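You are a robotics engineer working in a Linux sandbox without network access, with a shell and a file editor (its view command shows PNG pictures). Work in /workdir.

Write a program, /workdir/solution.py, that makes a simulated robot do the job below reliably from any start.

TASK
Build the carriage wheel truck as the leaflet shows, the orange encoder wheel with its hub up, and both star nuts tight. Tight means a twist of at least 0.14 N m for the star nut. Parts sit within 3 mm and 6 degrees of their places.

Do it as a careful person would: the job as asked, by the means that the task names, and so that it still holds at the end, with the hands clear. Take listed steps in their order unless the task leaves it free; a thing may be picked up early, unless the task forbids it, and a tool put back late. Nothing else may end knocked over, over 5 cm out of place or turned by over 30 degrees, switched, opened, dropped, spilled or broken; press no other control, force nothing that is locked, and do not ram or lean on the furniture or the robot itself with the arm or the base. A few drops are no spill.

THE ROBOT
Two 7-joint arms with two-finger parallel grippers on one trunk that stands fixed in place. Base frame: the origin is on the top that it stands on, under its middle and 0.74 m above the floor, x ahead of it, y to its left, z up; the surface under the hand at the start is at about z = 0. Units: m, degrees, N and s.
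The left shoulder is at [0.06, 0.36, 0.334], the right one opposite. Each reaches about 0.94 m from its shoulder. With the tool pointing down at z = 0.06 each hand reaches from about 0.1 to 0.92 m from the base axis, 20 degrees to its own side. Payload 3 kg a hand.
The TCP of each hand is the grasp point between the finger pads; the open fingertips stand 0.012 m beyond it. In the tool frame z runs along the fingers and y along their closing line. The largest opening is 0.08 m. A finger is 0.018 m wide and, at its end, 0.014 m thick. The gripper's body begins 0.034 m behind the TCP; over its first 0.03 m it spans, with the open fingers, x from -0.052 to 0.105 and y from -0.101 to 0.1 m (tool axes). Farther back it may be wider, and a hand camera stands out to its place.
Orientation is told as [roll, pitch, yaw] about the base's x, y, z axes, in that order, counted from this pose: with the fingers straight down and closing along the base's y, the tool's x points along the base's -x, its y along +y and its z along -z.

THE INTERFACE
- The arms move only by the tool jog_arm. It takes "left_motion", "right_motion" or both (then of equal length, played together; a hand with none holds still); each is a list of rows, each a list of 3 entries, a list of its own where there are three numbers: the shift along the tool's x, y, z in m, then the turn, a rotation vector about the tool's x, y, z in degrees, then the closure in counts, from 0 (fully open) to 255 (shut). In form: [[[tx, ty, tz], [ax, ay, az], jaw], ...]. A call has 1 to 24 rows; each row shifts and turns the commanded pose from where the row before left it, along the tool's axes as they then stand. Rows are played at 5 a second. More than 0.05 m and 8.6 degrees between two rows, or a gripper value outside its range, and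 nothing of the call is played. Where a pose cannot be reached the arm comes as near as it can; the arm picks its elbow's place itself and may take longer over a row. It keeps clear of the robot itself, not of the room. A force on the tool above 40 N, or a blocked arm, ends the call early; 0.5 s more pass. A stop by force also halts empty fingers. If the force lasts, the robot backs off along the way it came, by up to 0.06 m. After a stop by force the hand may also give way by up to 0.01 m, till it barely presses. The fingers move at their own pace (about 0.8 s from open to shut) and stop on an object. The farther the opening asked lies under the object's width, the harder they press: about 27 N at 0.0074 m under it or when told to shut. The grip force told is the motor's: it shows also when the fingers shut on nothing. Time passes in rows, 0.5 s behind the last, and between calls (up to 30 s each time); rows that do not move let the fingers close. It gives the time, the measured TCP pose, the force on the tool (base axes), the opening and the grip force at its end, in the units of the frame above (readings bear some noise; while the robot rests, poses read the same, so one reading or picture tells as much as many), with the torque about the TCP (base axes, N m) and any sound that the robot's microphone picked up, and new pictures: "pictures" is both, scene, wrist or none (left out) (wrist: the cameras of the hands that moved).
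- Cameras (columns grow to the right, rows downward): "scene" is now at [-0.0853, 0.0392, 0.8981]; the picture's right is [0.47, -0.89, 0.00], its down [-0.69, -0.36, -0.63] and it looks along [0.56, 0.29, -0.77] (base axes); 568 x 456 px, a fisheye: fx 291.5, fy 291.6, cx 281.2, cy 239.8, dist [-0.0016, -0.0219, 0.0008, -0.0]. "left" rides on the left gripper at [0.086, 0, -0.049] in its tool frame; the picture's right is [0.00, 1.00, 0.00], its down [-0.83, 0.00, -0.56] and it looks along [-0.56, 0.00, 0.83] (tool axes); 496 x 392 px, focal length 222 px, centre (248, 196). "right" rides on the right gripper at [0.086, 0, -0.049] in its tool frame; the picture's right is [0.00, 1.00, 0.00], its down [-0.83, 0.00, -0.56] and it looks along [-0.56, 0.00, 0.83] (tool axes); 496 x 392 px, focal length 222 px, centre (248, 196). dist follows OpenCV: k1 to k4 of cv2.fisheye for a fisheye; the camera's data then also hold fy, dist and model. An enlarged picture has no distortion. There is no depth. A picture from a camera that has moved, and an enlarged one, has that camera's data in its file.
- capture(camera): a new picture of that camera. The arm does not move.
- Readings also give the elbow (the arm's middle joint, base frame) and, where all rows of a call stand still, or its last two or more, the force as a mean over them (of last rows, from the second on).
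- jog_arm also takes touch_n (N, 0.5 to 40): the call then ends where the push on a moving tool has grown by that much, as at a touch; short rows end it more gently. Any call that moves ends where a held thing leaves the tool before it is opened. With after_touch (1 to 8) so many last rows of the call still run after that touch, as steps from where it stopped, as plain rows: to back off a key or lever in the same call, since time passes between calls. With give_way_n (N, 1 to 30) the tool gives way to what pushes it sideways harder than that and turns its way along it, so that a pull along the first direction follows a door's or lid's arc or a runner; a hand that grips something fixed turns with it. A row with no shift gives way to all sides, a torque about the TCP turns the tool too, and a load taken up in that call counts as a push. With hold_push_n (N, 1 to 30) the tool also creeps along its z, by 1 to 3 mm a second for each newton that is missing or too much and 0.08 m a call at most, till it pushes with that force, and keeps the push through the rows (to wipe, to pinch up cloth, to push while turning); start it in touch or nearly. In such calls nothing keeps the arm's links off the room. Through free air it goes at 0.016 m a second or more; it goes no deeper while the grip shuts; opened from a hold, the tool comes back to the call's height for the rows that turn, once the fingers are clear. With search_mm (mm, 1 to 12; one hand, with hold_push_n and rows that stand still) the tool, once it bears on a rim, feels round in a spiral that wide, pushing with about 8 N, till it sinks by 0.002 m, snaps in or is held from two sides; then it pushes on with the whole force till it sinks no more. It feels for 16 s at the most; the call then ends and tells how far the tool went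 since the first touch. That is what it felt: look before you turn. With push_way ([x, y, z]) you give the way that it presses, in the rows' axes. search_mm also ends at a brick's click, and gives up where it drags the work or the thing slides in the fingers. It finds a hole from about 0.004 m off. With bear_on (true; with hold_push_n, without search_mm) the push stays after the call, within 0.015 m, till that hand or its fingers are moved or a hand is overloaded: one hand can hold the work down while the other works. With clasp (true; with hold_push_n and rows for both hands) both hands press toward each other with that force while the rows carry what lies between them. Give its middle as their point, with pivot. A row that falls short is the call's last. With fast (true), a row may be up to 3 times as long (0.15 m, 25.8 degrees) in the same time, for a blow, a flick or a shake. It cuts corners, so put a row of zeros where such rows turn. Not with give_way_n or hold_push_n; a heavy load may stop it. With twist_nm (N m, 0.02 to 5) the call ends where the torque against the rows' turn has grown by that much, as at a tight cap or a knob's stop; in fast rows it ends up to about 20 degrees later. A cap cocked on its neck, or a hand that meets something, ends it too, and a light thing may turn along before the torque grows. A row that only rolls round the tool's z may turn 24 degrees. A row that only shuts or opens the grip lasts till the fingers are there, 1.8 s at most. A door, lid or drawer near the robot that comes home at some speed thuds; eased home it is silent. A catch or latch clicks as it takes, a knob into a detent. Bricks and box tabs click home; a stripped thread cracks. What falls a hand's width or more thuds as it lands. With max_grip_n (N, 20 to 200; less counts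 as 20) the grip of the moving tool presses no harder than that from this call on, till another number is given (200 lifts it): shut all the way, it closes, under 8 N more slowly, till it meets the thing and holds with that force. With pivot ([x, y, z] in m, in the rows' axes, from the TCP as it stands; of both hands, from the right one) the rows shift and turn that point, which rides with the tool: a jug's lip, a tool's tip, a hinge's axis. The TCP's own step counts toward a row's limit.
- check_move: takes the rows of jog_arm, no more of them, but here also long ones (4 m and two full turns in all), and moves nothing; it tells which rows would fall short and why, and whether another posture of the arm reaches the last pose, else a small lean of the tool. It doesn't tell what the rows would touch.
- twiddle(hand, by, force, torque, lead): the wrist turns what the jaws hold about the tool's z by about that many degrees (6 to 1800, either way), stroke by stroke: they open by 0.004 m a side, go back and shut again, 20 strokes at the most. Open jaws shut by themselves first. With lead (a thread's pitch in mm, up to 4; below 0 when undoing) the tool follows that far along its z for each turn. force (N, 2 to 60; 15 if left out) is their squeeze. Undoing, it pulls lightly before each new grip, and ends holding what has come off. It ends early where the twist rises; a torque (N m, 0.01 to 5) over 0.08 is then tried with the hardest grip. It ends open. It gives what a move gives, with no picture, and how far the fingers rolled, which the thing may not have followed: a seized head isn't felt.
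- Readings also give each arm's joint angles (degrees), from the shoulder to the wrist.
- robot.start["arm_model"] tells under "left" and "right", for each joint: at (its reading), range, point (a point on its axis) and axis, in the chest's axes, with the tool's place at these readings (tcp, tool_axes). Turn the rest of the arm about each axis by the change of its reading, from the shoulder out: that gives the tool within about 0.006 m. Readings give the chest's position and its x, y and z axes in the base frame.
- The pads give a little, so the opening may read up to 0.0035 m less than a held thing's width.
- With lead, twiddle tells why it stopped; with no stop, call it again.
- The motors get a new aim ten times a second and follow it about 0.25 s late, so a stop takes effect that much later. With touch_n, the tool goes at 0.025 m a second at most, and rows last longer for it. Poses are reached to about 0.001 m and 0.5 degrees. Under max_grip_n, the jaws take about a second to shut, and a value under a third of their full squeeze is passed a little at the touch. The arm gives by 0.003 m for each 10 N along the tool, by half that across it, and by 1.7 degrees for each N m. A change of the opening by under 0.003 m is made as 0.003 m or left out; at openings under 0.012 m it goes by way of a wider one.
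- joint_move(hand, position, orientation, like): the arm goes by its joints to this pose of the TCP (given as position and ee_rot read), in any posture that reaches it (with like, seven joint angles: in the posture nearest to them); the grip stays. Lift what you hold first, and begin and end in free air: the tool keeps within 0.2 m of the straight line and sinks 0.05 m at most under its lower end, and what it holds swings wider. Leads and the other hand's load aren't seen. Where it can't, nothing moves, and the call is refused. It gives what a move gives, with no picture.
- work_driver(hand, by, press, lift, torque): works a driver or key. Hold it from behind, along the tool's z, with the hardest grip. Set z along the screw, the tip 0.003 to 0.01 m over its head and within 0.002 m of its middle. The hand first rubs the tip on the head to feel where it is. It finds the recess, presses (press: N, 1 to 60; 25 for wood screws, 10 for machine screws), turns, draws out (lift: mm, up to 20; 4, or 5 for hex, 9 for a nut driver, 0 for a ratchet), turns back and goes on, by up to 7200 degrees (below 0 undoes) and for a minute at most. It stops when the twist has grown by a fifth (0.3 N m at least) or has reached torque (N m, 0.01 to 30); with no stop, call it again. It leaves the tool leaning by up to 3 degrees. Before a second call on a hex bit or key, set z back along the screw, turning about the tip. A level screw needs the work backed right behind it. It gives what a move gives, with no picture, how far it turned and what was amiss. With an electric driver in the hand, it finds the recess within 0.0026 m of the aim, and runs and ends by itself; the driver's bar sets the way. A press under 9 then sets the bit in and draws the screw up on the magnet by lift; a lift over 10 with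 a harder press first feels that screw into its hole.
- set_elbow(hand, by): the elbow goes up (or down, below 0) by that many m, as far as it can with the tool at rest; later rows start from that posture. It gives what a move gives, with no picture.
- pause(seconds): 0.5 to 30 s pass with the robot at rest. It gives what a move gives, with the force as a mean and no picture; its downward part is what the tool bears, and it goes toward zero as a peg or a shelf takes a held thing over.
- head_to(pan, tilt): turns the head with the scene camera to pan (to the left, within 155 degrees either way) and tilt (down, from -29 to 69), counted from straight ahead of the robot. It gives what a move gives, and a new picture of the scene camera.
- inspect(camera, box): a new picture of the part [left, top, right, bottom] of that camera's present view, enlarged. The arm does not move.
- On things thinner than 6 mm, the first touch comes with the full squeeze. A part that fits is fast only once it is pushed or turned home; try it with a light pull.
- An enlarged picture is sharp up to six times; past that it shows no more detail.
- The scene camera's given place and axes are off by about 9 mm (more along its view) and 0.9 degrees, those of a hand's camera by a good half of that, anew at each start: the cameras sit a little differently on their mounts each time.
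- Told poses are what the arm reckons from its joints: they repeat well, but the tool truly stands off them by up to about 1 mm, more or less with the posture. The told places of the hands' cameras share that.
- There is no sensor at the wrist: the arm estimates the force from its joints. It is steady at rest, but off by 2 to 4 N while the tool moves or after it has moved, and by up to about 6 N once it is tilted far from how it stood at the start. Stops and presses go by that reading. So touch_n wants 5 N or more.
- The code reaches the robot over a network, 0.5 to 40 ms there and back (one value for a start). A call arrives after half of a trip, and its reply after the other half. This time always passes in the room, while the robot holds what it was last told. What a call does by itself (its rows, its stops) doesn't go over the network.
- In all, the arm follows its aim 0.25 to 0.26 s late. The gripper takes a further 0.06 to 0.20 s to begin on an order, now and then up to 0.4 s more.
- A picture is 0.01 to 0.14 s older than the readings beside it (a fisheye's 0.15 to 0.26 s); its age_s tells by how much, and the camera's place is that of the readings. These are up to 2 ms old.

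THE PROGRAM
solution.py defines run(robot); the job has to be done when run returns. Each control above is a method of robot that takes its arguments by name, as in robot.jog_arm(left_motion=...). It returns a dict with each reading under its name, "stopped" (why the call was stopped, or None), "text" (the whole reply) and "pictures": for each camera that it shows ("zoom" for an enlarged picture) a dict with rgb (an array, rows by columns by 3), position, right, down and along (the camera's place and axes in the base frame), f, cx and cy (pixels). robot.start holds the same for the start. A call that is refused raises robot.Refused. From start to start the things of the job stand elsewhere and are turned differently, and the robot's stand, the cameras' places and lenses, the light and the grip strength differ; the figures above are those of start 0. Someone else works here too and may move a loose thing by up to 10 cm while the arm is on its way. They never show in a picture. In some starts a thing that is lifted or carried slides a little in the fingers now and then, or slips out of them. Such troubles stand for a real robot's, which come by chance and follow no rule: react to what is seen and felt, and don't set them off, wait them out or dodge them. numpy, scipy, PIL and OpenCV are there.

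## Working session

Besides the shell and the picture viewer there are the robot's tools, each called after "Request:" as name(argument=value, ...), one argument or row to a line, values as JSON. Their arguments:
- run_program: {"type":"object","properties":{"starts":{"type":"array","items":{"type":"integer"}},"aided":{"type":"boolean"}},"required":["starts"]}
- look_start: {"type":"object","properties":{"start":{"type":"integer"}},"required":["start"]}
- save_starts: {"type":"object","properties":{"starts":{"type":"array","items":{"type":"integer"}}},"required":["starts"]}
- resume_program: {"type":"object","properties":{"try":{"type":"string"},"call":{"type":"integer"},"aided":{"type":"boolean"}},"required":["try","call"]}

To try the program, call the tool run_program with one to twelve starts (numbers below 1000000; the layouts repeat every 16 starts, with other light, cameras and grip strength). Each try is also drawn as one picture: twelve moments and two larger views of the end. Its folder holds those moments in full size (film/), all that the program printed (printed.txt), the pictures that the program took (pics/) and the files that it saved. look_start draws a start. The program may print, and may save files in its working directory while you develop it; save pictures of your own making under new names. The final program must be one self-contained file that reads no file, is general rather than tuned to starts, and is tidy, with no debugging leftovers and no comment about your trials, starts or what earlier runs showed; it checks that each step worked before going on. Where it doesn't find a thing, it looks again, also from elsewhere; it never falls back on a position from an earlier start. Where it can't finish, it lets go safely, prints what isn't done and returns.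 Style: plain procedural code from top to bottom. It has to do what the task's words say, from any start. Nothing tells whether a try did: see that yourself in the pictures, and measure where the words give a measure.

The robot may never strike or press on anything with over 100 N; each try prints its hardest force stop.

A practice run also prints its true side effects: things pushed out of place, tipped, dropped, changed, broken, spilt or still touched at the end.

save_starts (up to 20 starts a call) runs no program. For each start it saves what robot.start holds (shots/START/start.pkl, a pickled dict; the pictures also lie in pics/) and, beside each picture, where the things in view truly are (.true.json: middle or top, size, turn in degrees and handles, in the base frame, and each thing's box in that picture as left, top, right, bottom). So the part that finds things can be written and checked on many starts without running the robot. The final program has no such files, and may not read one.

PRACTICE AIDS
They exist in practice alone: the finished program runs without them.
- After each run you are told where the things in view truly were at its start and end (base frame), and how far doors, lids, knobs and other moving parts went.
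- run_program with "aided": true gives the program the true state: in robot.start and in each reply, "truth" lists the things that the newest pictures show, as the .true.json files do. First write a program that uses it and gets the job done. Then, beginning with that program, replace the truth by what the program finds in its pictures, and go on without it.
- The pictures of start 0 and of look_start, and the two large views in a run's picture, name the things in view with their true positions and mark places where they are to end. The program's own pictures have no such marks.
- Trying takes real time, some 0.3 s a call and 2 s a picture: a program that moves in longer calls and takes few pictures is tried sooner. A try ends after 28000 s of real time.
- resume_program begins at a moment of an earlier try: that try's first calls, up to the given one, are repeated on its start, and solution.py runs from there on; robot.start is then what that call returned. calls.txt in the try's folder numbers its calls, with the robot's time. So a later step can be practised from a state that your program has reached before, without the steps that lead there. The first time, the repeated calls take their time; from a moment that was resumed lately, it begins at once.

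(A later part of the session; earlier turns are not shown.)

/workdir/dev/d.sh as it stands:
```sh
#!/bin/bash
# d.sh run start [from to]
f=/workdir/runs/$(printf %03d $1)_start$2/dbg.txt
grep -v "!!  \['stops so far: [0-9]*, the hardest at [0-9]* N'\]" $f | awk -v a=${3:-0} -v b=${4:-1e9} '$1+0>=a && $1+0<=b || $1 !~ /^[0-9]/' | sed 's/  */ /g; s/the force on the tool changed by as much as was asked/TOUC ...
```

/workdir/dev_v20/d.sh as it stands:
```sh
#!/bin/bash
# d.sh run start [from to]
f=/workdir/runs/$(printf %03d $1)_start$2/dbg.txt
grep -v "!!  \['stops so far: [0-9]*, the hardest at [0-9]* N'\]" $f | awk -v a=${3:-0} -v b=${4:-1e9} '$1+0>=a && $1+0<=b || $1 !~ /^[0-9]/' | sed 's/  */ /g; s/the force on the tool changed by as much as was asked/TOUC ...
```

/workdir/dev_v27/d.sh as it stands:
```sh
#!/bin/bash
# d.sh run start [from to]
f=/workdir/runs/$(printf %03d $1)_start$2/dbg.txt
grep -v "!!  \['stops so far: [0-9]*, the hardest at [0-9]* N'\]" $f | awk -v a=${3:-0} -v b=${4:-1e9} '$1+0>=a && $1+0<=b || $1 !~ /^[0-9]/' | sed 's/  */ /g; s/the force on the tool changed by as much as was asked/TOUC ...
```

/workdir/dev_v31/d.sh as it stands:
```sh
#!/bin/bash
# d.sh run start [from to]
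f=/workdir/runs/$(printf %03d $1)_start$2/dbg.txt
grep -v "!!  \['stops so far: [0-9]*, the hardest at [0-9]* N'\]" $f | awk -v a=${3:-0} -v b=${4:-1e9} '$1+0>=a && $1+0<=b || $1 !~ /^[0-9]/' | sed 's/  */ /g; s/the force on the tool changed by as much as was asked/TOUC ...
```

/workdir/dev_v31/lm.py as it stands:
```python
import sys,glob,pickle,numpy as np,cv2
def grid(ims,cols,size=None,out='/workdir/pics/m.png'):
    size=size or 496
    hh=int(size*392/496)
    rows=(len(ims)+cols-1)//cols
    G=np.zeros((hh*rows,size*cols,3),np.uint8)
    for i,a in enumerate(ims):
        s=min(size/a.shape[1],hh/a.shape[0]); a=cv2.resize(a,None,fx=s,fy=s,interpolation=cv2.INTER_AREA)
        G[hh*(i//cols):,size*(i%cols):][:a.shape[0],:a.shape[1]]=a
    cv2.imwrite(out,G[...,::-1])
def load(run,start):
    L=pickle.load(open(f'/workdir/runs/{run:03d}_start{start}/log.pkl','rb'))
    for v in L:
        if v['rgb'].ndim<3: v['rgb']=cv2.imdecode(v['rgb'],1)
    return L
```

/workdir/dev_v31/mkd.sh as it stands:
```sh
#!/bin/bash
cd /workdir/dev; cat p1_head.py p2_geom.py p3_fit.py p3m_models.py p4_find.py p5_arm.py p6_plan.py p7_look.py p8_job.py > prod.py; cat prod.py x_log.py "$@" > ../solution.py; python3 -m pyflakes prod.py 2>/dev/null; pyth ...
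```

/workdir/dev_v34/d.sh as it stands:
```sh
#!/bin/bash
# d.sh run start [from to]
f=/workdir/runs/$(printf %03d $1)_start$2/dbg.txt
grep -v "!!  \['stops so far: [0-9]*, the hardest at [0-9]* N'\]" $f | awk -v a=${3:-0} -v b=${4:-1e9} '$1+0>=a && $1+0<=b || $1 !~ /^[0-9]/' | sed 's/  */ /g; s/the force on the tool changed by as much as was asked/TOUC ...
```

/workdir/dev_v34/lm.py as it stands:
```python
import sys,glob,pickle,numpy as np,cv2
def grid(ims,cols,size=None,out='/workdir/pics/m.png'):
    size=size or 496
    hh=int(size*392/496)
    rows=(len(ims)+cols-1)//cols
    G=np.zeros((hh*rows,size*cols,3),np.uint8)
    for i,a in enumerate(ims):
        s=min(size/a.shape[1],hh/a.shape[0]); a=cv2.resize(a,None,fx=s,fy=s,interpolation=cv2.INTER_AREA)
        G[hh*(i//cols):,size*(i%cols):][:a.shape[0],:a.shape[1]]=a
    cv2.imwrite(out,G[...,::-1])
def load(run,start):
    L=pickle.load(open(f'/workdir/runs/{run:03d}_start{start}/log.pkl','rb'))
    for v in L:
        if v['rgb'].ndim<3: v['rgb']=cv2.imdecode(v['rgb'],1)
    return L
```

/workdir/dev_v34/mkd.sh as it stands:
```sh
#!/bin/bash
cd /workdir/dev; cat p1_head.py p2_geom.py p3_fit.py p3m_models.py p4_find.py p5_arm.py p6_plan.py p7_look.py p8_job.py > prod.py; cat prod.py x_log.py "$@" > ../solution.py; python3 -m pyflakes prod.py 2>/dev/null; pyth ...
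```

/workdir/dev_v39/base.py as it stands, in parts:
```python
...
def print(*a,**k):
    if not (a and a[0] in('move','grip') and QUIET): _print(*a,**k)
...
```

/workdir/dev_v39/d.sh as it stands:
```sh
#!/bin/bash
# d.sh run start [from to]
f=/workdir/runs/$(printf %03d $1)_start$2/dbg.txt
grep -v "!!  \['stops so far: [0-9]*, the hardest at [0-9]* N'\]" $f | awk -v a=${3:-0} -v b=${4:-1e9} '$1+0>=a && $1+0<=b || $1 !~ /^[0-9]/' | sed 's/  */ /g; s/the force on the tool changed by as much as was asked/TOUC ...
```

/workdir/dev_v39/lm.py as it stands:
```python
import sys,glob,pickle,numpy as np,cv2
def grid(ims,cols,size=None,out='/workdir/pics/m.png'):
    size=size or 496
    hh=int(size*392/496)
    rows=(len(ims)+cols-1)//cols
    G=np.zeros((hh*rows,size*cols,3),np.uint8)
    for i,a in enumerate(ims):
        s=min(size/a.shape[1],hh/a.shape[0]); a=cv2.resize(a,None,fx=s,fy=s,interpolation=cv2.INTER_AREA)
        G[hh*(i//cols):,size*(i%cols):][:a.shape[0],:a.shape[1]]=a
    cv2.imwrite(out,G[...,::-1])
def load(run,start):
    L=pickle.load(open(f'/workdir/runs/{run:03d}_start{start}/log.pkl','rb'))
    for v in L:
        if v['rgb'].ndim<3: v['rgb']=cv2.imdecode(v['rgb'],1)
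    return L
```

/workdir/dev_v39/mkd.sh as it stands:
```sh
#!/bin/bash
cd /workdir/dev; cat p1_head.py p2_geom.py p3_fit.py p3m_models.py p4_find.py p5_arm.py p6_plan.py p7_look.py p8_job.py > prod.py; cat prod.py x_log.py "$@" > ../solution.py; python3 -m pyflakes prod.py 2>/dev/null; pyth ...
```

Request:
run_program(
  starts=[92,93,94,95,96,97,98,99,100,101,102,103],
)

```text
start 92: the program ran to its end; ended at 1003 s after 867 calls; force stops 0; side effects: none; picture: runs/039_start92/film.png
truly, at the start (base frame, m): truck plate middle [0.339, 0.179, 0.038], turned -90.0 degrees; grooved wheel middle [0.321, -0.02, 0.009], turned -20.0 degrees; grooved wheel middle [0.373, -0.174, 0.009], turned 130.0 degrees; encoder wheel middle [0.265, -0.296, 0.013], turned 74.0 degrees; keeper bar middle [0.464, 0.173, 0.005], turned -94.0 degrees; star nut middle [0.382, 0.381, 0.008], turned -13.0 degrees; star nut middle [0.194, -0.137, 0.008], turned 176.0 degrees; leaflet middle [0.645, 0.145, 0.133], turned -92.0 degrees
truly, at the end (base frame, m): truck plate middle [0.337, 0.179, 0.038], turned -90.0 degrees; grooved wheel middle [0.337, 0.099, 0.033], turned -23.0 degrees; grooved wheel middle [0.338, 0.259, 0.033], turned 171.0 degrees; encoder wheel middle [0.337, 0.179, 0.039], turned 143.0 degrees; keeper bar middle [0.338, 0.178, 0.057], turned -90.0 degrees; star nut middle [0.337, 0.099, 0.071], turned -45.0 degrees; star nut middle [0.337, 0.259, 0.071], turned -169.0 degrees
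Trouble: no nut was found in reach.
The truck is built and both star nuts are tight.

start 93: the program ran to its end; ended at 1060 s after 912 calls; force stops 0; side effects: none; picture: runs/039_start93/film.png
truly, at the start (base frame, m): truck plate middle [0.27, -0.023, 0.038], turned -88.0 degrees; grooved wheel middle [0.387, 0.122, 0.009], turned -180.0 degrees; brass spacer middle [0.428, -0.195, 0.005], turned -180.0 degrees; grooved wheel middle [0.154, 0.019, 0.009], turned -131.0 degrees; encoder wheel middle [0.398, -0.259, 0.013], turned -172.0 degrees; keeper bar middle [0.412, -0.064, 0.005], turned -77.0 degrees; star nut middle [0.307, 0.352, 0.008], turned 7.0 degrees; star nut middle [0.357, -0.42, 0.008], turned 146.0 degrees; leaflet middle [0.64, -0.039, 0.133], turned -90.0 degrees
truly, at the end (base frame, m): truck plate middle [0.269, -0.023, 0.038], turned -88.0 degrees; brass spacer middle [0.271, -0.103, 0.047], turned -83.0 degrees; grooved wheel middle [0.27, -0.102, 0.033], turned -119.0 degrees; grooved wheel middle [0.267, 0.056, 0.033], turned -81.0 degrees; encoder wheel middle [0.268, -0.023, 0.039], turned -130.0 degrees; keeper bar middle [0.268, -0.022, 0.057], turned -88.0 degrees; star nut middle [0.266, 0.057, 0.071], turned 0.0 degrees; star nut middle [0.271, -0.103, 0.071], turned -138.0 degrees
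Trouble: the wheel is no longer there.
The truck is built and both star nuts are tight.

start 94: the program ran to its end; ended at 967 s after 855 calls; force stops 0; side effects: none; picture: runs/039_start94/film.png
truly, at the start (base frame, m): truck plate middle [0.201, 0.013, 0.038], turned 18.0 degrees; grooved wheel middle [0.362, 0.205, 0.009], turned -164.0 degrees; brass spacer middle [0.438, 0.007, 0.005], turned -97.0 degrees; grooved wheel middle [0.124, -0.146, 0.009], turned 127.0 degrees; encoder wheel middle [0.22, -0.125, 0.013], turned 105.0 degrees; keeper bar middle [0.315, -0.219, 0.005], turned -114.0 degrees; star nut middle [0.3, 0.382, 0.008], turned 114.0 degrees; star nut middle [0.462, -0.194, 0.008], turned 175.0 degrees; leaflet middle [0.639, 0.105, 0.133], turned -96.0 degrees
truly, at the end (base frame, m): truck plate middle [0.2, 0.013, 0.038], turned 19.0 degrees; grooved wheel middle [0.124, -0.013, 0.033], turned 68.0 degrees; grooved wheel middle [0.276, 0.038, 0.033], turned 170.0 degrees; encoder wheel middle [0.2, 0.012, 0.039], turned -135.0 degrees; keeper bar middle [0.201, 0.013, 0.057], turned -162.0 degrees; star nut middle [0.276, 0.038, 0.071], turned -23.0 degrees; star nut middle [0.125, -0.013, 0.071], turned 148.0 degrees
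The truck is built and both star nuts are tight.

start 95: the program ran to its end; ended at 958 s after 814 calls; force stops 0; side effects: none; picture: runs/039_start95/film.png
truly, at the start (base frame, m): truck plate middle [0.295, 0.163, 0.038], turned -86.0 degrees; grooved wheel middle [0.128, 0.076, 0.009], turned 109.0 degrees; brass spacer middle [0.429, -0.047, 0.005], turned -101.0 degrees; grooved wheel middle [0.421, -0.241, 0.009], turned -76.0 degrees; encoder wheel middle [0.283, -0.084, 0.013], turned 116.0 degrees; keeper bar middle [0.403, 0.089, 0.005], turned -104.0 degrees; star nut middle [0.395, 0.345, 0.008], turned -48.0 degrees; star nut middle [0.124, -0.094, 0.008], turned 54.0 degrees; leaflet middle [0.609, 0.081, 0.133], turned -94.0 degrees
truly, at the end (base frame, m): truck plate middle [0.294, 0.163, 0.038], turned -87.0 degrees; grooved wheel middle [0.29, 0.244, 0.033], turned 127.0 degrees; grooved wheel middle [0.299, 0.084, 0.033], turned -35.0 degrees; keeper bar middle [0.294, 0.163, 0.057], turned -87.0 degrees; star nut middle [0.299, 0.084, 0.071], turned -123.0 degrees; star nut middle [0.29, 0.243, 0.071], turned 49.0 degrees
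The truck is built and both star nuts are tight.

start 96: the program ran to its end; ended at 988 s after 842 calls; force stops 0; side effects: none; picture: runs/039_start96/film.png
truly, at the start (base frame, m): truck plate middle [0.318, 0.087, 0.038], turned -88.0 degrees; grooved wheel middle [0.435, 0.226, 0.009], turned 141.0 degrees; grooved wheel middle [0.3, -0.136, 0.009], turned -40.0 degrees; encoder wheel middle [0.282, -0.368, 0.013], turned 124.0 degrees; keeper bar middle [0.446, -0.015, 0.005], turned 113.0 degrees; star nut middle [0.193, 0.124, 0.008], turned 74.0 degrees; star nut middle [0.139, 0.008, 0.008], turned -166.0 degrees; leaflet middle [0.619, 0.202, 0.133], turned -89.0 degrees
truly, at the end (base frame, m): truck plate middle [0.317, 0.087, 0.038], turned -88.0 degrees; brass spacer middle [0.314, 0.167, 0.047], turned 169.0 degrees; grooved wheel middle [0.319, 0.008, 0.033], turned 77.0 degrees; brass spacer middle [0.319, 0.007, 0.047], turned -79.0 degrees; grooved wheel middle [0.314, 0.167, 0.033], turned -27.0 degrees; keeper bar middle [0.317, 0.087, 0.057], turned 92.0 degrees; star nut middle [0.315, 0.167, 0.071], turned 139.0 degrees; star nut middle [0.319, 0.007, 0.071], turned 128.0 degrees
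The truck is built and both star nuts are tight.

start 97: the program ran to its end; ended at 995 s after 885 calls; force stops 0; side effects: none; picture: runs/039_start97/film.png
truly, at the start (base frame, m): truck plate middle [0.259, -0.104, 0.038], turned 47.0 degrees; brass spacer middle [0.405, -0.156, 0.005], turned -43.0 degrees; grooved wheel middle [0.168, 0.067, 0.009], turned -2.0 degrees; brass spacer middle [0.456, -0.137, 0.005], turned 37.0 degrees; brass spacer middle [0.415, -0.23, 0.005], turned 14.0 degrees; grooved wheel middle [0.352, -0.293, 0.009], turned 151.0 degrees; encoder wheel middle [0.301, -0.412, 0.013], turned -66.0 degrees; keeper bar middle [0.441, 0.01, 0.005], turned -101.0 degrees; star nut middle [0.352, 0.18, 0.008], turned 168.0 degrees; star nut middle [0.25, -0.334, 0.008], turned -177.0 degrees; leaflet middle [0.647, -0.066, 0.133], turned -89.0 degrees
truly, at the end (base frame, m): truck plate middle [0.259, -0.104, 0.038], turned 48.0 degrees; grooved wheel middle [0.205, -0.162, 0.033], turned -7.0 degrees; grooved wheel middle [0.313, -0.045, 0.033], turned -171.0 degrees; encoder wheel middle [0.259, -0.103, 0.039], turned 1.0 degrees; keeper bar middle [0.259, -0.103, 0.057], turned -132.0 degrees; star nut middle [0.205, -0.163, 0.071], turned 96.0 degrees; star nut middle [0.313, -0.045, 0.071], turned 64.0 degrees; eyelet bar middle [0.42, 0.85, 0.014], turned -96.0 degrees
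The truck is built and both star nuts are tight.

start 98: the program ran to its end; ended at 1025 s after 900 calls; force stops 0; side effects: none; picture: runs/039_start98/film.png
truly, at the start (base frame, m): truck plate middle [0.281, 0.006, 0.038], turned -91.0 degrees; grooved wheel middle [0.188, 0.142, 0.009], turned 169.0 degrees; brass spacer middle [0.46, 0.106, 0.005], turned -50.0 degrees; grooved wheel middle [0.115, 0.038, 0.009], turned 149.0 degrees; encoder wheel middle [0.491, -0.345, 0.013], turned -157.0 degrees; keeper bar middle [0.373, -0.078, 0.005], turned 97.0 degrees; star nut middle [0.148, 0.209, 0.008], turned -163.0 degrees; star nut middle [0.264, -0.334, 0.008], turned -170.0 degrees; leaflet middle [0.626, 0.059, 0.133], turned -87.0 degrees
truly, at the end (base frame, m): truck plate middle [0.28, 0.005, 0.038], turned -91.0 degrees; grooved wheel middle [0.279, -0.074, 0.033], turned 147.0 degrees; grooved wheel middle [0.282, 0.086, 0.033], turned 121.0 degrees; encoder wheel middle [0.28, 0.006, 0.039], turned -100.0 degrees; keeper bar middle [0.279, 0.005, 0.057], turned 89.0 degrees; star nut middle [0.282, 0.085, 0.071], turned -180.0 degrees; star nut middle [0.279, -0.075, 0.071], turned -70.0 degrees
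The truck is built and both star nuts are tight.

start 99: the program ran to its end; ended at 1271 s after 1152 calls; force stops 0; side effects: none; picture: runs/039_start99/film.png
truly, at the start (base frame, m): truck plate middle [0.175, 0.137, 0.038], turned -50.0 degrees; brass spacer middle [0.433, 0.075, 0.005], turned -69.0 degrees; grooved wheel middle [0.464, 0.422, 0.009], turned -115.0 degrees; brass spacer middle [0.423, 0.006, 0.005], turned -118.0 degrees; brass spacer middle [0.499, -0.016, 0.005], turned -173.0 degrees; grooved wheel middle [0.369, -0.142, 0.009], turned 156.0 degrees; encoder wheel middle [0.147, -0.185, 0.013], turned -91.0 degrees; keeper bar middle [0.438, 0.257, 0.005], turned -69.0 degrees; star nut middle [0.328, 0.126, 0.008], turned -162.0 degrees; star nut middle [0.23, -0.092, 0.008], turned 50.0 degrees; leaflet middle [0.646, 0.099, 0.133], turned -93.0 degrees
truly, at the end (base frame, m): truck plate middle [0.174, 0.135, 0.038], turned -51.0 degrees; grooved wheel middle [0.123, 0.197, 0.033], turned 167.0 degrees; grooved wheel middle [0.224, 0.074, 0.033], turned -165.0 degrees; encoder wheel middle [0.173, 0.135, 0.039], turned -54.0 degrees; keeper bar middle [0.173, 0.135, 0.057], turned -51.0 degrees; star nut middle [0.123, 0.197, 0.071], turned -105.0 degrees; star nut middle [0.224, 0.073, 0.071], turned 54.0 degrees
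Trouble: the stud is out of reach with this grip.
Trouble: the nut is not gripped as it should be.
Trouble: the stud is out of reach with this grip.
The truck is built and both star nuts are tight.

start 100: the program ran to its end; ended at 1091 s after 962 calls; force stops 0; side effects: none; picture: runs/039_start100/film.png
truly, at the start (base frame, m): truck plate middle [0.294, 0.107, 0.038], turned -92.0 degrees; grooved wheel middle [0.428, 0.263, 0.009], turned -57.0 degrees; grooved wheel middle [0.233, -0.112, 0.009], turned -14.0 degrees; encoder wheel middle [0.021, -0.228, 0.013], turned -81.0 degrees; keeper bar middle [0.342, -0.217, 0.005], turned -99.0 degrees; star nut middle [0.086, 0.138, 0.008], turned -134.0 degrees; star nut middle [0.139, -0.042, 0.008], turned -69.0 degrees; leaflet middle [0.555, -0.04, 0.133], turned -94.0 degrees
truly, at the end (base frame, m): truck plate middle [0.294, 0.107, 0.038], turned -92.0 degrees; grooved wheel middle [0.297, 0.187, 0.033], turned -80.0 degrees; brass spacer middle [0.297, 0.187, 0.047], turned 149.0 degrees; grooved wheel middle [0.291, 0.027, 0.033], turned -10.0 degrees; keeper bar middle [0.295, 0.107, 0.057], turned -92.0 degrees; star nut middle [0.298, 0.187, 0.071], turned -154.0 degrees; star nut middle [0.291, 0.027, 0.071], turned -114.0 degrees
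Trouble: the spacer is no longer there.
The truck is built and both star nuts are tight.

start 101: the program ran to its end; ended at 1090 s after 928 calls; force stops 2, the hardest at 40 N; side effects: none; picture: runs/039_start101/film.png
truly, at the start (base frame, m): truck plate middle [0.239, -0.049, 0.038], turned 91.0 degrees; brass spacer middle [0.315, -0.141, 0.005], turned 28.0 degrees; grooved wheel middle [0.497, 0.137, 0.009], turned -36.0 degrees; brass spacer middle [0.381, -0.211, 0.005], turned 86.0 degrees; brass spacer middle [0.348, -0.082, 0.005], turned -162.0 degrees; grooved wheel middle [0.281, -0.25, 0.009], turned 2.0 degrees; encoder wheel middle [0.409, -0.309, 0.013], turned -125.0 degrees; keeper bar middle [0.404, -0.019, 0.005], turned -89.0 degrees; star nut middle [0.3, 0.252, 0.008], turned -88.0 degrees; star nut middle [0.44, -0.191, 0.008], turned -120.0 degrees; leaflet middle [0.615, -0.153, 0.133], turned -79.0 degrees
truly, at the end (base frame, m): truck plate middle [0.238, -0.05, 0.038], turned 91.0 degrees; brass spacer middle [0.236, 0.029, 0.019], turned -58.0 degrees; grooved wheel middle [0.239, -0.13, 0.033], turned -62.0 degrees; brass spacer middle [0.239, -0.13, 0.047], turned -122.0 degrees; grooved wheel middle [0.236, 0.03, 0.033], turned 27.0 degrees; keeper bar middle [0.237, -0.05, 0.057], turned -89.0 degrees; star nut middle [0.237, 0.03, 0.071], turned -90.0 degrees; star nut middle [0.24, -0.13, 0.071], turned -46.0 degrees; eyelet bar middle [0.42, 0.85, 0.014], turned -96.0 degrees
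The truck is built and both star nuts are tight.

start 102: the program ran to its end; ended at 1265 s after 1071 calls; force stops 0; side effects: none; picture: runs/039_start102/film.png
truly, at the start (base frame, m): truck plate middle [0.3, -0.072, 0.038], turned -90.0 degrees; brass spacer middle [0.449, -0.157, 0.005], turned -98.0 degrees; grooved wheel middle [0.288, 0.132, 0.009], turned -64.0 degrees; brass spacer middle [0.491, -0.171, 0.005], turned -114.0 degrees; grooved wheel middle [0.188, -0.126, 0.009], turned -113.0 degrees; encoder wheel middle [0.289, -0.32, 0.013], turned -85.0 degrees; keeper bar middle [0.463, 0.165, 0.005], turned 101.0 degrees; star nut middle [0.204, 0.198, 0.008], turned 128.0 degrees; star nut middle [0.324, -0.399, 0.008], turned 58.0 degrees; leaflet middle [0.649, -0.022, 0.133], turned -85.0 degrees
truly, at the end (base frame, m): truck plate middle [0.298, -0.073, 0.038], turned -91.0 degrees; brass spacer middle [0.3, 0.007, 0.047], turned -116.0 degrees; grooved wheel middle [0.296, -0.152, 0.033], turned -86.0 degrees; grooved wheel middle [0.3, 0.007, 0.033], turned -170.0 degrees; keeper bar middle [0.298, -0.074, 0.057], turned 89.0 degrees; star nut middle [0.3, 0.007, 0.071], turned 101.0 degrees; star nut middle [0.296, -0.153, 0.071], turned 122.0 degrees
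Trouble: the spacer has slipped out of the fingers.
Trouble: the encoder has slipped out of the fingers.
The truck is built and both star nuts are tight.

start 103: the program ran to its end; ended at 1333 s after 1134 calls; force stops 0; side effects: none; picture: runs/039_start103/film.png
truly, at the start (base frame, m): truck plate middle [0.267, 0.057, 0.038], turned -88.0 degrees; grooved wheel middle [0.405, 0.44, 0.009], turned 46.0 degrees; grooved wheel middle [0.169, -0.041, 0.009], turned -80.0 degrees; encoder wheel middle [0.305, -0.339, 0.013], turned 39.0 degrees; keeper bar middle [0.374, 0.037, 0.005], turned 73.0 degrees; star nut middle [0.406, 0.19, 0.008], turned -80.0 degrees; star nut middle [0.445, -0.21, 0.008], turned 177.0 degrees; leaflet middle [0.568, 0.163, 0.133], turned -95.0 degrees
truly, at the end (base frame, m): truck plate middle [0.267, 0.057, 0.038], turned -88.0 degrees; grooved wheel middle [0.264, 0.137, 0.033], turned -15.0 degrees; grooved wheel middle [0.269, -0.023, 0.033], turned -151.0 degrees; encoder wheel middle [0.267, 0.056, 0.039], turned -66.0 degrees; keeper bar middle [0.267, 0.057, 0.057], turned 92.0 degrees; star nut middle [0.264, 0.137, 0.071], turned 2.0 degrees; star nut middle [0.27, -0.023, 0.071], turned 171.0 degrees
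Trouble: the arm fell short.
Trouble: the spacer has slipped out of the fingers.
Trouble: no spacer was found in reach.
Trouble: no spacer was found in reach.
The truck is built and both star nuts are tight.
```

```bash
cd /workdir/runs/039_start101; ls; cat printed.txt; grep -v -E "jog_arm$|pause$|inspect$|capture$|check_move$" calls.txt | head; ls film; awk '{d=$2-p; p=$2; printf "%s %s %.1f %s\n",$1,$2,d,$4}' calls.txt | awk '$3>6' | head -30
```

```text
calls.txt
film
film.png
pics
printed.txt
solution.py
The truck is built and both star nuts are tight.
7 11.7 s head_to
00_0s.png
01_38s.png
02_85s.png
03_120s.png
04_169s.png
05_268s.png
06_372s.png
07_571s.png
08_674s.png
09_788s.png
10_969s.png
11_1090s.png
14 22.0 10.2 jog_arm
```

View /workdir/runs/039_start102/film.png

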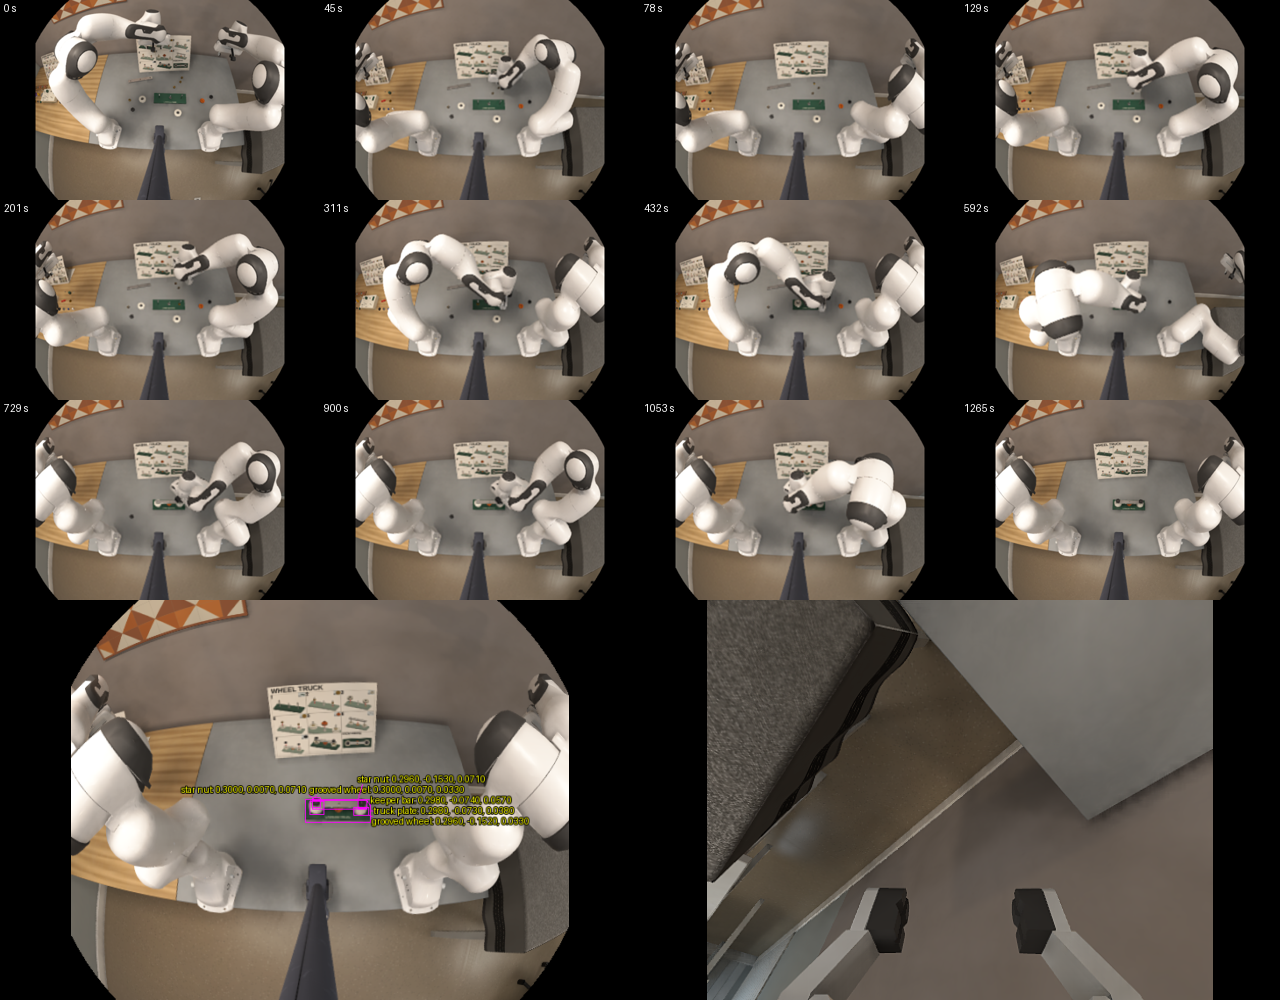

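```bash
cd /workdir/dev; export OMP_NUM_THREADS=1; python3 - <<'EOF'
import glob,cv2,numpy as np
from lm import grid
def orange(f):
    a=cv2.imread(f)[...,::-1].astype(int);return ((a[...,0]>1.6*a[...,1])&(a[...,1]>1.3*a[...,2])&(a[...,0]>70)).mean()
fs=sorted(glob.glob('/workdir/runs/039_start102/pics/*.png'));s=[(f,orange(f)) for f in fs]
big=[f for f,o in s if o>0.03];print([b.split('/')[-1] for b in big],len(fs))
grid([cv2.imread(f)[...,::-1] for f in big[-8:]],4,380)
EOF
./mkd.sh
```

```text
['433_zoom.png', '454_zoom.png', '524_zoom.png', '528_zoom.png', '535_zoom.png', '550_zoom.png', '581_zoom.png', '591_zoom.png', '595_zoom.png', '599_zoom.png', '606_zoom.png', '609_zoom.png', '626_zoom.png', '635_zoom.png'] 192
1826 prod.py
```

View /workdir/pics/m.png

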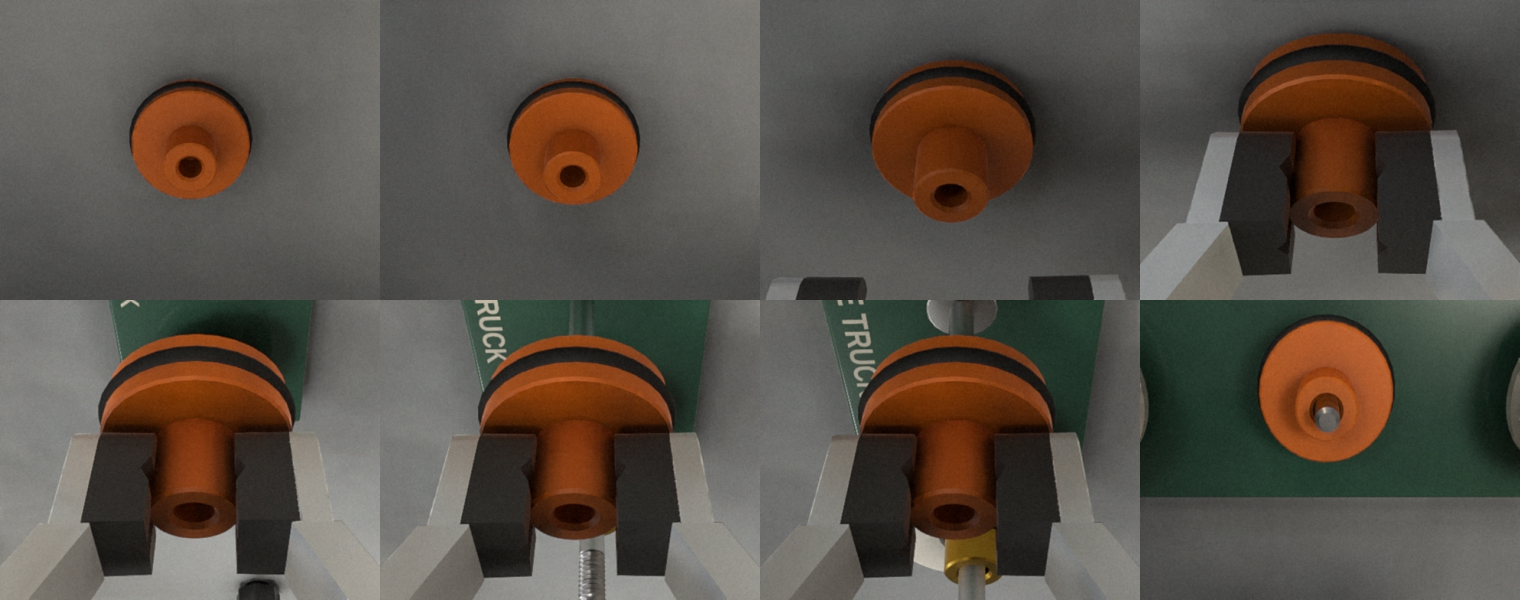

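Request:
run_program(
  starts=[101,103],
)

```text
start 101: the program ran to its end; ended at 1040 s after 873 calls; force stops 1, the hardest at 40 N; side effects: none; picture: runs/040_start101/film.png
truly, at the start (base frame, m): truck plate middle [0.239, -0.049, 0.038], turned 91.0 degrees; brass spacer middle [0.315, -0.141, 0.005], turned 28.0 degrees; grooved wheel middle [0.497, 0.137, 0.009], turned -36.0 degrees; brass spacer middle [0.381, -0.211, 0.005], turned 86.0 degrees; brass spacer middle [0.348, -0.082, 0.005], turned -162.0 degrees; grooved wheel middle [0.281, -0.25, 0.009], turned 2.0 degrees; encoder wheel middle [0.409, -0.309, 0.013], turned -125.0 degrees; keeper bar middle [0.404, -0.019, 0.005], turned -89.0 degrees; star nut middle [0.3, 0.252, 0.008], turned -88.0 degrees; star nut middle [0.44, -0.191, 0.008], turned -120.0 degrees; leaflet middle [0.615, -0.153, 0.133], turned -79.0 degrees
truly, at the end (base frame, m): truck plate middle [0.237, -0.05, 0.038], turned 91.0 degrees; brass spacer middle [0.236, 0.03, 0.019], turned -61.0 degrees; grooved wheel middle [0.239, -0.13, 0.033], turned -63.0 degrees; brass spacer middle [0.24, -0.13, 0.047], turned -137.0 degrees; grooved wheel middle [0.236, 0.03, 0.033], turned 30.0 degrees; keeper bar middle [0.237, -0.051, 0.057], turned -89.0 degrees; star nut middle [0.235, 0.03, 0.071], turned -90.0 degrees; star nut middle [0.239, -0.13, 0.071], turned -47.0 degrees; eyelet bar middle [0.42, 0.85, 0.014], turned -96.0 degrees
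1040 The truck is built and both star nuts are tight.
real 1106 cpu 59 pics 157 checks 69 calls 873 elbow 0.44

start 103: the program ran to its end; ended at 1086 s after 906 calls; force stops 1, the hardest at 47 N; side effects: none; picture: runs/040_start103/film.png
truly, at the start (base frame, m): truck plate middle [0.267, 0.057, 0.038], turned -88.0 degrees; grooved wheel middle [0.405, 0.44, 0.009], turned 46.0 degrees; grooved wheel middle [0.169, -0.041, 0.009], turned -80.0 degrees; encoder wheel middle [0.305, -0.339, 0.013], turned 39.0 degrees; keeper bar middle [0.374, 0.037, 0.005], turned 73.0 degrees; star nut middle [0.406, 0.19, 0.008], turned -80.0 degrees; star nut middle [0.445, -0.21, 0.008], turned 177.0 degrees; leaflet middle [0.568, 0.163, 0.133], turned -95.0 degrees
truly, at the end (base frame, m): truck plate middle [0.266, 0.057, 0.038], turned -88.0 degrees; grooved wheel middle [0.269, -0.022, 0.033], turned -25.0 degrees; grooved wheel middle [0.263, 0.137, 0.033], turned -128.0 degrees; encoder wheel middle [0.266, 0.058, 0.039], turned 58.0 degrees; keeper bar middle [0.265, 0.057, 0.057], turned 92.0 degrees; star nut middle [0.269, -0.022, 0.071], turned -179.0 degrees; star nut middle [0.263, 0.137, 0.071], turned 163.0 degrees
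376 Trouble: no bar was found in reach.
1086 The truck is built and both star nuts are tight.
real 1232 cpu 79 pics 168 checks 71 calls 906 elbow 0.38
```

```bash
cd /workdir/dev; cp prod.py ../solution.py; for s in 101 103; do echo == $s; grep -n -E "40 N|47 N|force on the tool (above|rose|passed)|stopped" ../runs/040_start$s/dbg.txt | grep -v "changed by as much" | sed 's/  */ /g' | cut -c1-420 | head; done; grep -h "!!" ../runs/040_start10[13]/dbg.txt | grep -v "changed by as much" | sed 's/  */ /g' | cut -c1-420 | head
```

```text
== 101
192: 403.1 #425 !! ['stopped in row 8 (right hand): the force on the tool passed its limit at 40 N (the readings are from after the stop); the commanded pose is now the measured one'] [('[388.1 21.2 22.1 y32.2 l-0.1]', 0.0602, [-0.1, -1.8, 0.5])]
== 103
190: 369.5 #391 !! ['stopped in row 3 (left hand): the force on the tool passed its limit at 47 N (the readings are from after the stop); the commanded pose is now the measured one'] [('[373.5 27.8 14.2 y-15.9 l15.0]', 0.06, [0.1, -1.2, -0.9])]
 403.1 #425 !! ['stopped in row 8 (right hand): the force on the tool passed its limit at 40 N (the readings are from after the stop); the commanded pose is now the measured one'] [('[388.1 21.2 22.1 y32.2 l-0.1]', 0.0602, [-0.1, -1.8, 0.5])]
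 369.5 #391 !! ['stopped in row 3 (left hand): the force on the tool passed its limit at 47 N (the readings are from after the stop); the commanded pose is now the measured one'] [('[373.5 27.8 14.2 y-15.9 l15.0]', 0.06, [0.1, -1.2, -0.9])]
```

```bash
cd /workdir; cmp solution.py dev/prod.py && echo same; cd dev; grep -n "def slide_bar" -A75 p8_job.py
```

```text
same
79:def slide_bar(robot, part, seat):
80-    """Slides the bar under the fingertips, out of a place that is too narrow for the hand. Tells whether it tried."""
81-    points, rankings = obstacles(but=part), {hand: [] for hand in ARMS}
82-    for count, way in zip(range(25), slide_goals(part, seat, points)):
83-        for hand in ARMS:
84-            presses = [pose_of(at(part["place"], 0.008 + grasp_height("bar", lean)), yaw, lean)
85-                       for lean in (0, 15, 30) for yaw in yaws_at(hand, part["place"], 180, part["yaw"] + 90)]
86-            options = [[raised(press), press, press + way] for press in presses]
87-            rankings[hand] += [(cost + 0.05 * count, poses) for cost, poses in rank(hand, options, 0.06, points, 0.006)]
88-    hand, poses = send_best_hand(robot, rankings, 0.06)
89-    if not hand:
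90-        return False
91-    settle(robot)
92-    arm, start = ARMS[hand], pose_of(at(part["place"], 0), part["yaw"])
93-    if see_again(robot, hand, part) and apart(part["place"], start) < 0.02:
94-        error = pose_of(at(part["place"] - start[:3], 0), wrap(part["yaw"] - start[3], 180))
95-        move(robot, hand, raised(poses[1] + error, poses[1][2] + 0.008))
96-        shift(robot, hand, -0.014 * UP, touch_n=7)
97-        path = steps(arm["pose"], [raised(poses[2], arm["pose"][2])], max(0.004, apart(poses[2], arm["pose"]) / 23), 3)
98-        jog(robot, hand, rows_through(hand, path), hold_push_n=12, push_way=(-UP @ arm["axes"]).tolist())
99-        part.update(place=at(arm["place"], 0), yaw=part["yaw"] + arm["pose"][3] - (poses[1] + error)[3])
100-        rise(robot, hand, raised(arm["pose"]))
101-    return True
102-
103-
104-def topple(robot, part, axis):
105-    """Lays a part flat that stands on its rim, by a push of the shut fingertips near its top."""
106-    place, shape, offset, points = part["place"], KINDS[part["kind"]], aside(part), obstacles(but=part)
107-    radius, half, rankings = shape["half"][0], shape["height"] / 2, {hand: [] for hand in ARMS}
108-    for way in (-axis, axis):
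109-        crowded = np.hypot(*(points - place - (half + radius) * way)[:, :2].T).min() < radius
110-        extra = 10 * crowded + 5 * (part["kind"] == "nut" and way @ axis > 0)
111-        behind = place + offset - (half + 0.019) * way + (1.4 * radius + 0.0012) * UP
112-        for hand in ARMS:
113-            starts = [pose_of(behind + grasp_height("spacer", lean) * UP, yaw, lean) for lean in (0, 15, 30, 45)
114-                      for phase in (0, 90) for yaw in yaws_at(hand, place, 180, bearing(way) + phase)]
115-            options = [[raised(start), start, start + pose_of((half + 0.023) * way, 0)] for start in starts]
116-            rankings[hand] += [(cost + extra, poses) for cost, poses in rank(hand, options, 0.0, points, 0.001)]
117-    hand, poses = send_best_hand(robot, rankings, 0.0)
118-    if hand:
119-        move(robot, hand, raised(poses[1], poses[1][2] + 0.012))
120-        for goal in poses[1:]:
121-            shift(robot, hand, goal[:3] - ARMS[hand]["place"], touch_n=9)
122-        rise(robot, hand, raised(poses[2]))
123-        forget(part)
124-        look_down(robot, hand, place)
125-
126-
127-def turn_over(robot, part, height, axis):
128-    """Takes a part that lies face down by its rim, swings it upwards, and stands it on a free spot to fall over."""
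129-    place, radius, points = part["place"], KINDS[part["kind"]]["half"][0], obstacles(but=part)
130-
131-    def skew(yaw):
132-        return abs(axis @ tool_axes(yaw)[:, 1])
133-
134-    def swing(pose):
135-        """How far from upright the best swing from a grasp leaves the part, and the lean at which it ends."""
136-        return min((abs(wrap(slant(axis, pose[3]) + end - pose[4])), end) for end in (-27, 50))
137-
138-    rankings = {}
139-    for hand in ARMS:
140-        yaws = (*yaws_at(hand, place), *yaws_at(hand, place, 180, bearing(axis)))
141-        grasps = [pose_of(place + max(height, grasp_height("spacer", lean)) * UP, yaw, lean)
142-                  for lean in (-27, -15, 0, 15, 30, 45, 50) for yaw in yaws if skew(yaw) < 0.4]
143-        options = [[raised(backed(grasp, 0.04)), backed(grasp, 0.04), grasp] for grasp in grasps]
144-        rankings[hand] = [(cost + swing(poses[2])[0] / 3 + 20 * skew(poses[2][3]), poses)
145-                          for cost, poses in rank(hand, options, 2 * radius + 0.012, points)]
146-    hand, poses = send_best_hand(robot, rankings, 2 * radius + 0.012)
147-    if hand:
148-        move(robot, hand, poses[1])
149-        if not shift(robot, hand, poses[2][:3] - ARMS[hand]["place"], touch_n=9):
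150-            raise Trouble(f"the fingers did not get round the {part['kind']}")
151-        grip(robot, hand, part["kind"], 200)
152-        forget(part)
153-        axes = tool_axes(0, swing(poses[2])[1]).T
154-        ARMS[hand]["held"] = dict(kind=part["kind"], place=axes @ UP * -(radius + 0.003), axes=axes)
```

```bash
cd /workdir/dev; W=200 ./d.sh 40 101 385 440; echo; echo ------; W=200 ./d.sh 40 103 350 420
```

```text
 386.8 #413 goto right [382.3 18.2 14.0 y136.1 l0.0] of 3 checks 43 elbows [[-4, 40, 64], [6, -17, 60]]
 387.8 #415 stock 81 bar(397,8)5.3
 387.8 #416 part True bar [397.92 9.61 -0.05] 103.1 v82 sh 1.00
 387.8 #416 look_about
 387.8 #416 slide_bar ('bar', '') ('bar', 0)
 396.8 #419 goto right [377.9 29.6 22.0 y43.1 l0.0] of 88 checks 44 elbows [[-4, 40, 64], [0, -11, 54]]
 397.8 #421 stock 83 bar(396,9)3.3
 397.8 #422 part True bar [397.13 9.81 -0.06] 103.2 v84 sh 1.00
 401.0 #424 !! ['row 4 (right hand): TOUCH'] [('[397.4 10.2 22.1 y13.1 l-0.1]', 0.0602, [-1.2, -1.3, 3.1])]
 403.1 #425 !! ['row 8 (right hand): the force on the tool passed its limit at 40 N (the readings are from after the stop); the commanded pose is now the measured one'] [('[388.1 21.2 22.1 y32.2 l-0.1
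 404.2 #427 slid to [388.1 21.2 0. ] 122.19982546698617
 404.2 #427 look_about
 404.2 #427 slide_bar ('bar', '') ('bar', 0)
 408.1 #430 goto right [368.1 41.2 22.0 y47.2 l0.0] of 123 checks 46 elbows [[-4, 40, 64], [0, -12, 55]]
 409.1 #432 stock 85 bar(390,15)3.1
 409.1 #433 part True bar [390.95 16.92 -0.03] 114.1 v86 sh 1.00
 412.5 #435 !! ['row 4 (right hand): TOUCH'] [('[390.8 17.7 22.1 y24.0 l0.4]', 0.0602, [-1.1, 0.0, 0.7])]
 416.0 #438 slid to [369.5 40.6 0. ] 136.99965093450405
 416.0 #438 look_about
 420.1 #441 goto right [369.5 40.6 14.0 y137.0 l0.0] of 4 checks 48 elbows [[-4, 40, 64], [5, -16, 59]]
 421.2 #443 stock 87 bar(377,30)5.0
 421.2 #444 part True bar [379.25 30.22 -0.03] 123.9 v88 sh 1.00
 424.7 #448 part True bar [379.31 30.4 -0.24] 123.9 v89 sh 1.00
 424.7 #448 aim [-0.41 -0.4 0.54]
 429.0 #452 held True [-0.44 0.02 15.1 ] lean -0.1 skew -0.12 w 0.0259 v90 sh 0.91
 430.7 #455 put_on right ('bar', 0)
 430.7 #455 thread_on right ('bar', 0)
 432.2 #457 goto right [238.2 -50.7 70.5 y91.0 l-0.1] of 1 checks 50 elbows [[-4, 40, 64], [-4, -25, 63]]
 433.2 #459 held True [-0.38 0.04 15.03] lean -0.1 skew -0.15 w 0.0259 v91 sh 0.91
 435.0 #462 held True [-0.37 0.02 15.04] lean -0.1 skew -0.15 w 0.0259 v92 sh 0.93
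 435.0 #463 stays True [ 0. -0.78 0.09] v93 sh 0.58

------
 350.6 #373 held True [ 0.14 0.01 25.48] lean -1.1 skew 0.00 w 0.0148 v80 sh 0.78
 352.4 #374 lowered [267.0 55.8 56.0 y-85.9 l-0.2] to 55.7
 352.4 #374 let_go left
 357.8 #379 goto left [314.4 56.1 135.0 y2.2 l0.0] of 58 checks 40 elbows [[15, 35, 65], [2, -33, 66]]
 358.8 #381 plate left [266.96 55.15 1.24] 92.16 v81 sh 0.62 0.62
 358.8 #382 seat encoder 0.30 v82 sh 0.85
 358.8 #382 fill ('bar', 0)
 358.8 #382 pick ('bar', 0)
 358.8 #382 look_about
 358.8 #382 slide_bar ('bar', '') ('bar', 0)
 364.3 #385 goto left [374.7 -103.8 23.9 y-1.0 l15.0] of 46 checks 41 elbows [[25, 35, 60], [2, -33, 66]]
 365.4 #387 stock 83 nut(405,186)2.6 bar(374,35)2.8
 365.4 #388 part True bar [374.12 36.5 0.53] 73.3 v84 sh 0.99
 369.5 #391 !! ['row 3 (left hand): the force on the tool passed its limit at 47 N (the readings are from after the stop); the commanded pose is now the measured one'] [('[373.5 27.8 14.2 y-15.9 l15.0
 370.7 #393 slid to [373.5 27.8 0. ] 74.12588192903013
 370.7 #393 look_about
 370.7 #393 slide_bar ('bar', '') ('bar', 0)
 374.8 #396 goto left [373.5 -112.2 23.9 y-0.9 l15.0] of 44 checks 43 elbows [[25, 35, 60], [2, -33, 66]]
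 375.9 #398 stock 85 nut(406,186)2.7 nut(440,14)1.5 nut(448,39)1.2 bar(408,-22)2.4
 375.9 #399 part False bar [373.5 27.8 0. ] 74.1 v86 sh 0.20
 375.9 #399 slid to [373.5 27.8 0. ] 74.12588192903013
 375.9 #399 look_about
 375.9 #399 slide_bar ('bar', '') ('bar', 0)
 375.9 #399 slid to [407.5 -22.2 0. ] 74.0
 375.9 #399 >>> Trouble: no bar was found in reach.
 375.9 #399 recover
 380.4 #400 fill ('bar', 0)
 380.4 #400 pick ('bar', 0)
 380.4 #400 survey
 387.6 #410 stock 86 nut(447,-213)2.9 nut(402,191)2.8 bar(408,-25)2.1
 387.6 #410 look_about
 387.6 #410 slide_bar ('bar', '') ('bar', 0)
 403.2 #414 goto left [388.0 -105.0 22.0 y-3.0 l0.0] of 44 checks 45 elbows [[25, 31, 60], [2, -33, 66]]
 404.2 #416 stock 87 nut(441,-200)3.0 nut(444,29)1.1 bar(406,-25)2.9
 404.2 #417 part True bar [406.75 -23.36 0.37] 71.9 v88 sh 1.00
 407.4 #419 !! ['row 4 (left hand): TOUCH'] [('[407.5 -23.9 22.3 y-18.2 l-0.2]', 0.06, [-1.2, -0.2, 0.1])]
 413.2 #422 slid to [ 388.9 -105.1 0. ] 86.8
 413.2 #422 look_about
 415.8 #425 goto left [314.4 56.2 135.0 y2.2 l0.0] of 58 checks 47 elbows [[8, 29, 65], [2, -33, 66]]
 416.8 #427 plate left [266.38 55.51 0.66] 92.14 v89 sh 0.64 0.62
 420.0 #429 goto left [388.9 -105.1 14.0 y-93.2 l-0.0] of 2 checks 48 elbows [[29, 29, 56], [2, -33, 66]]
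```

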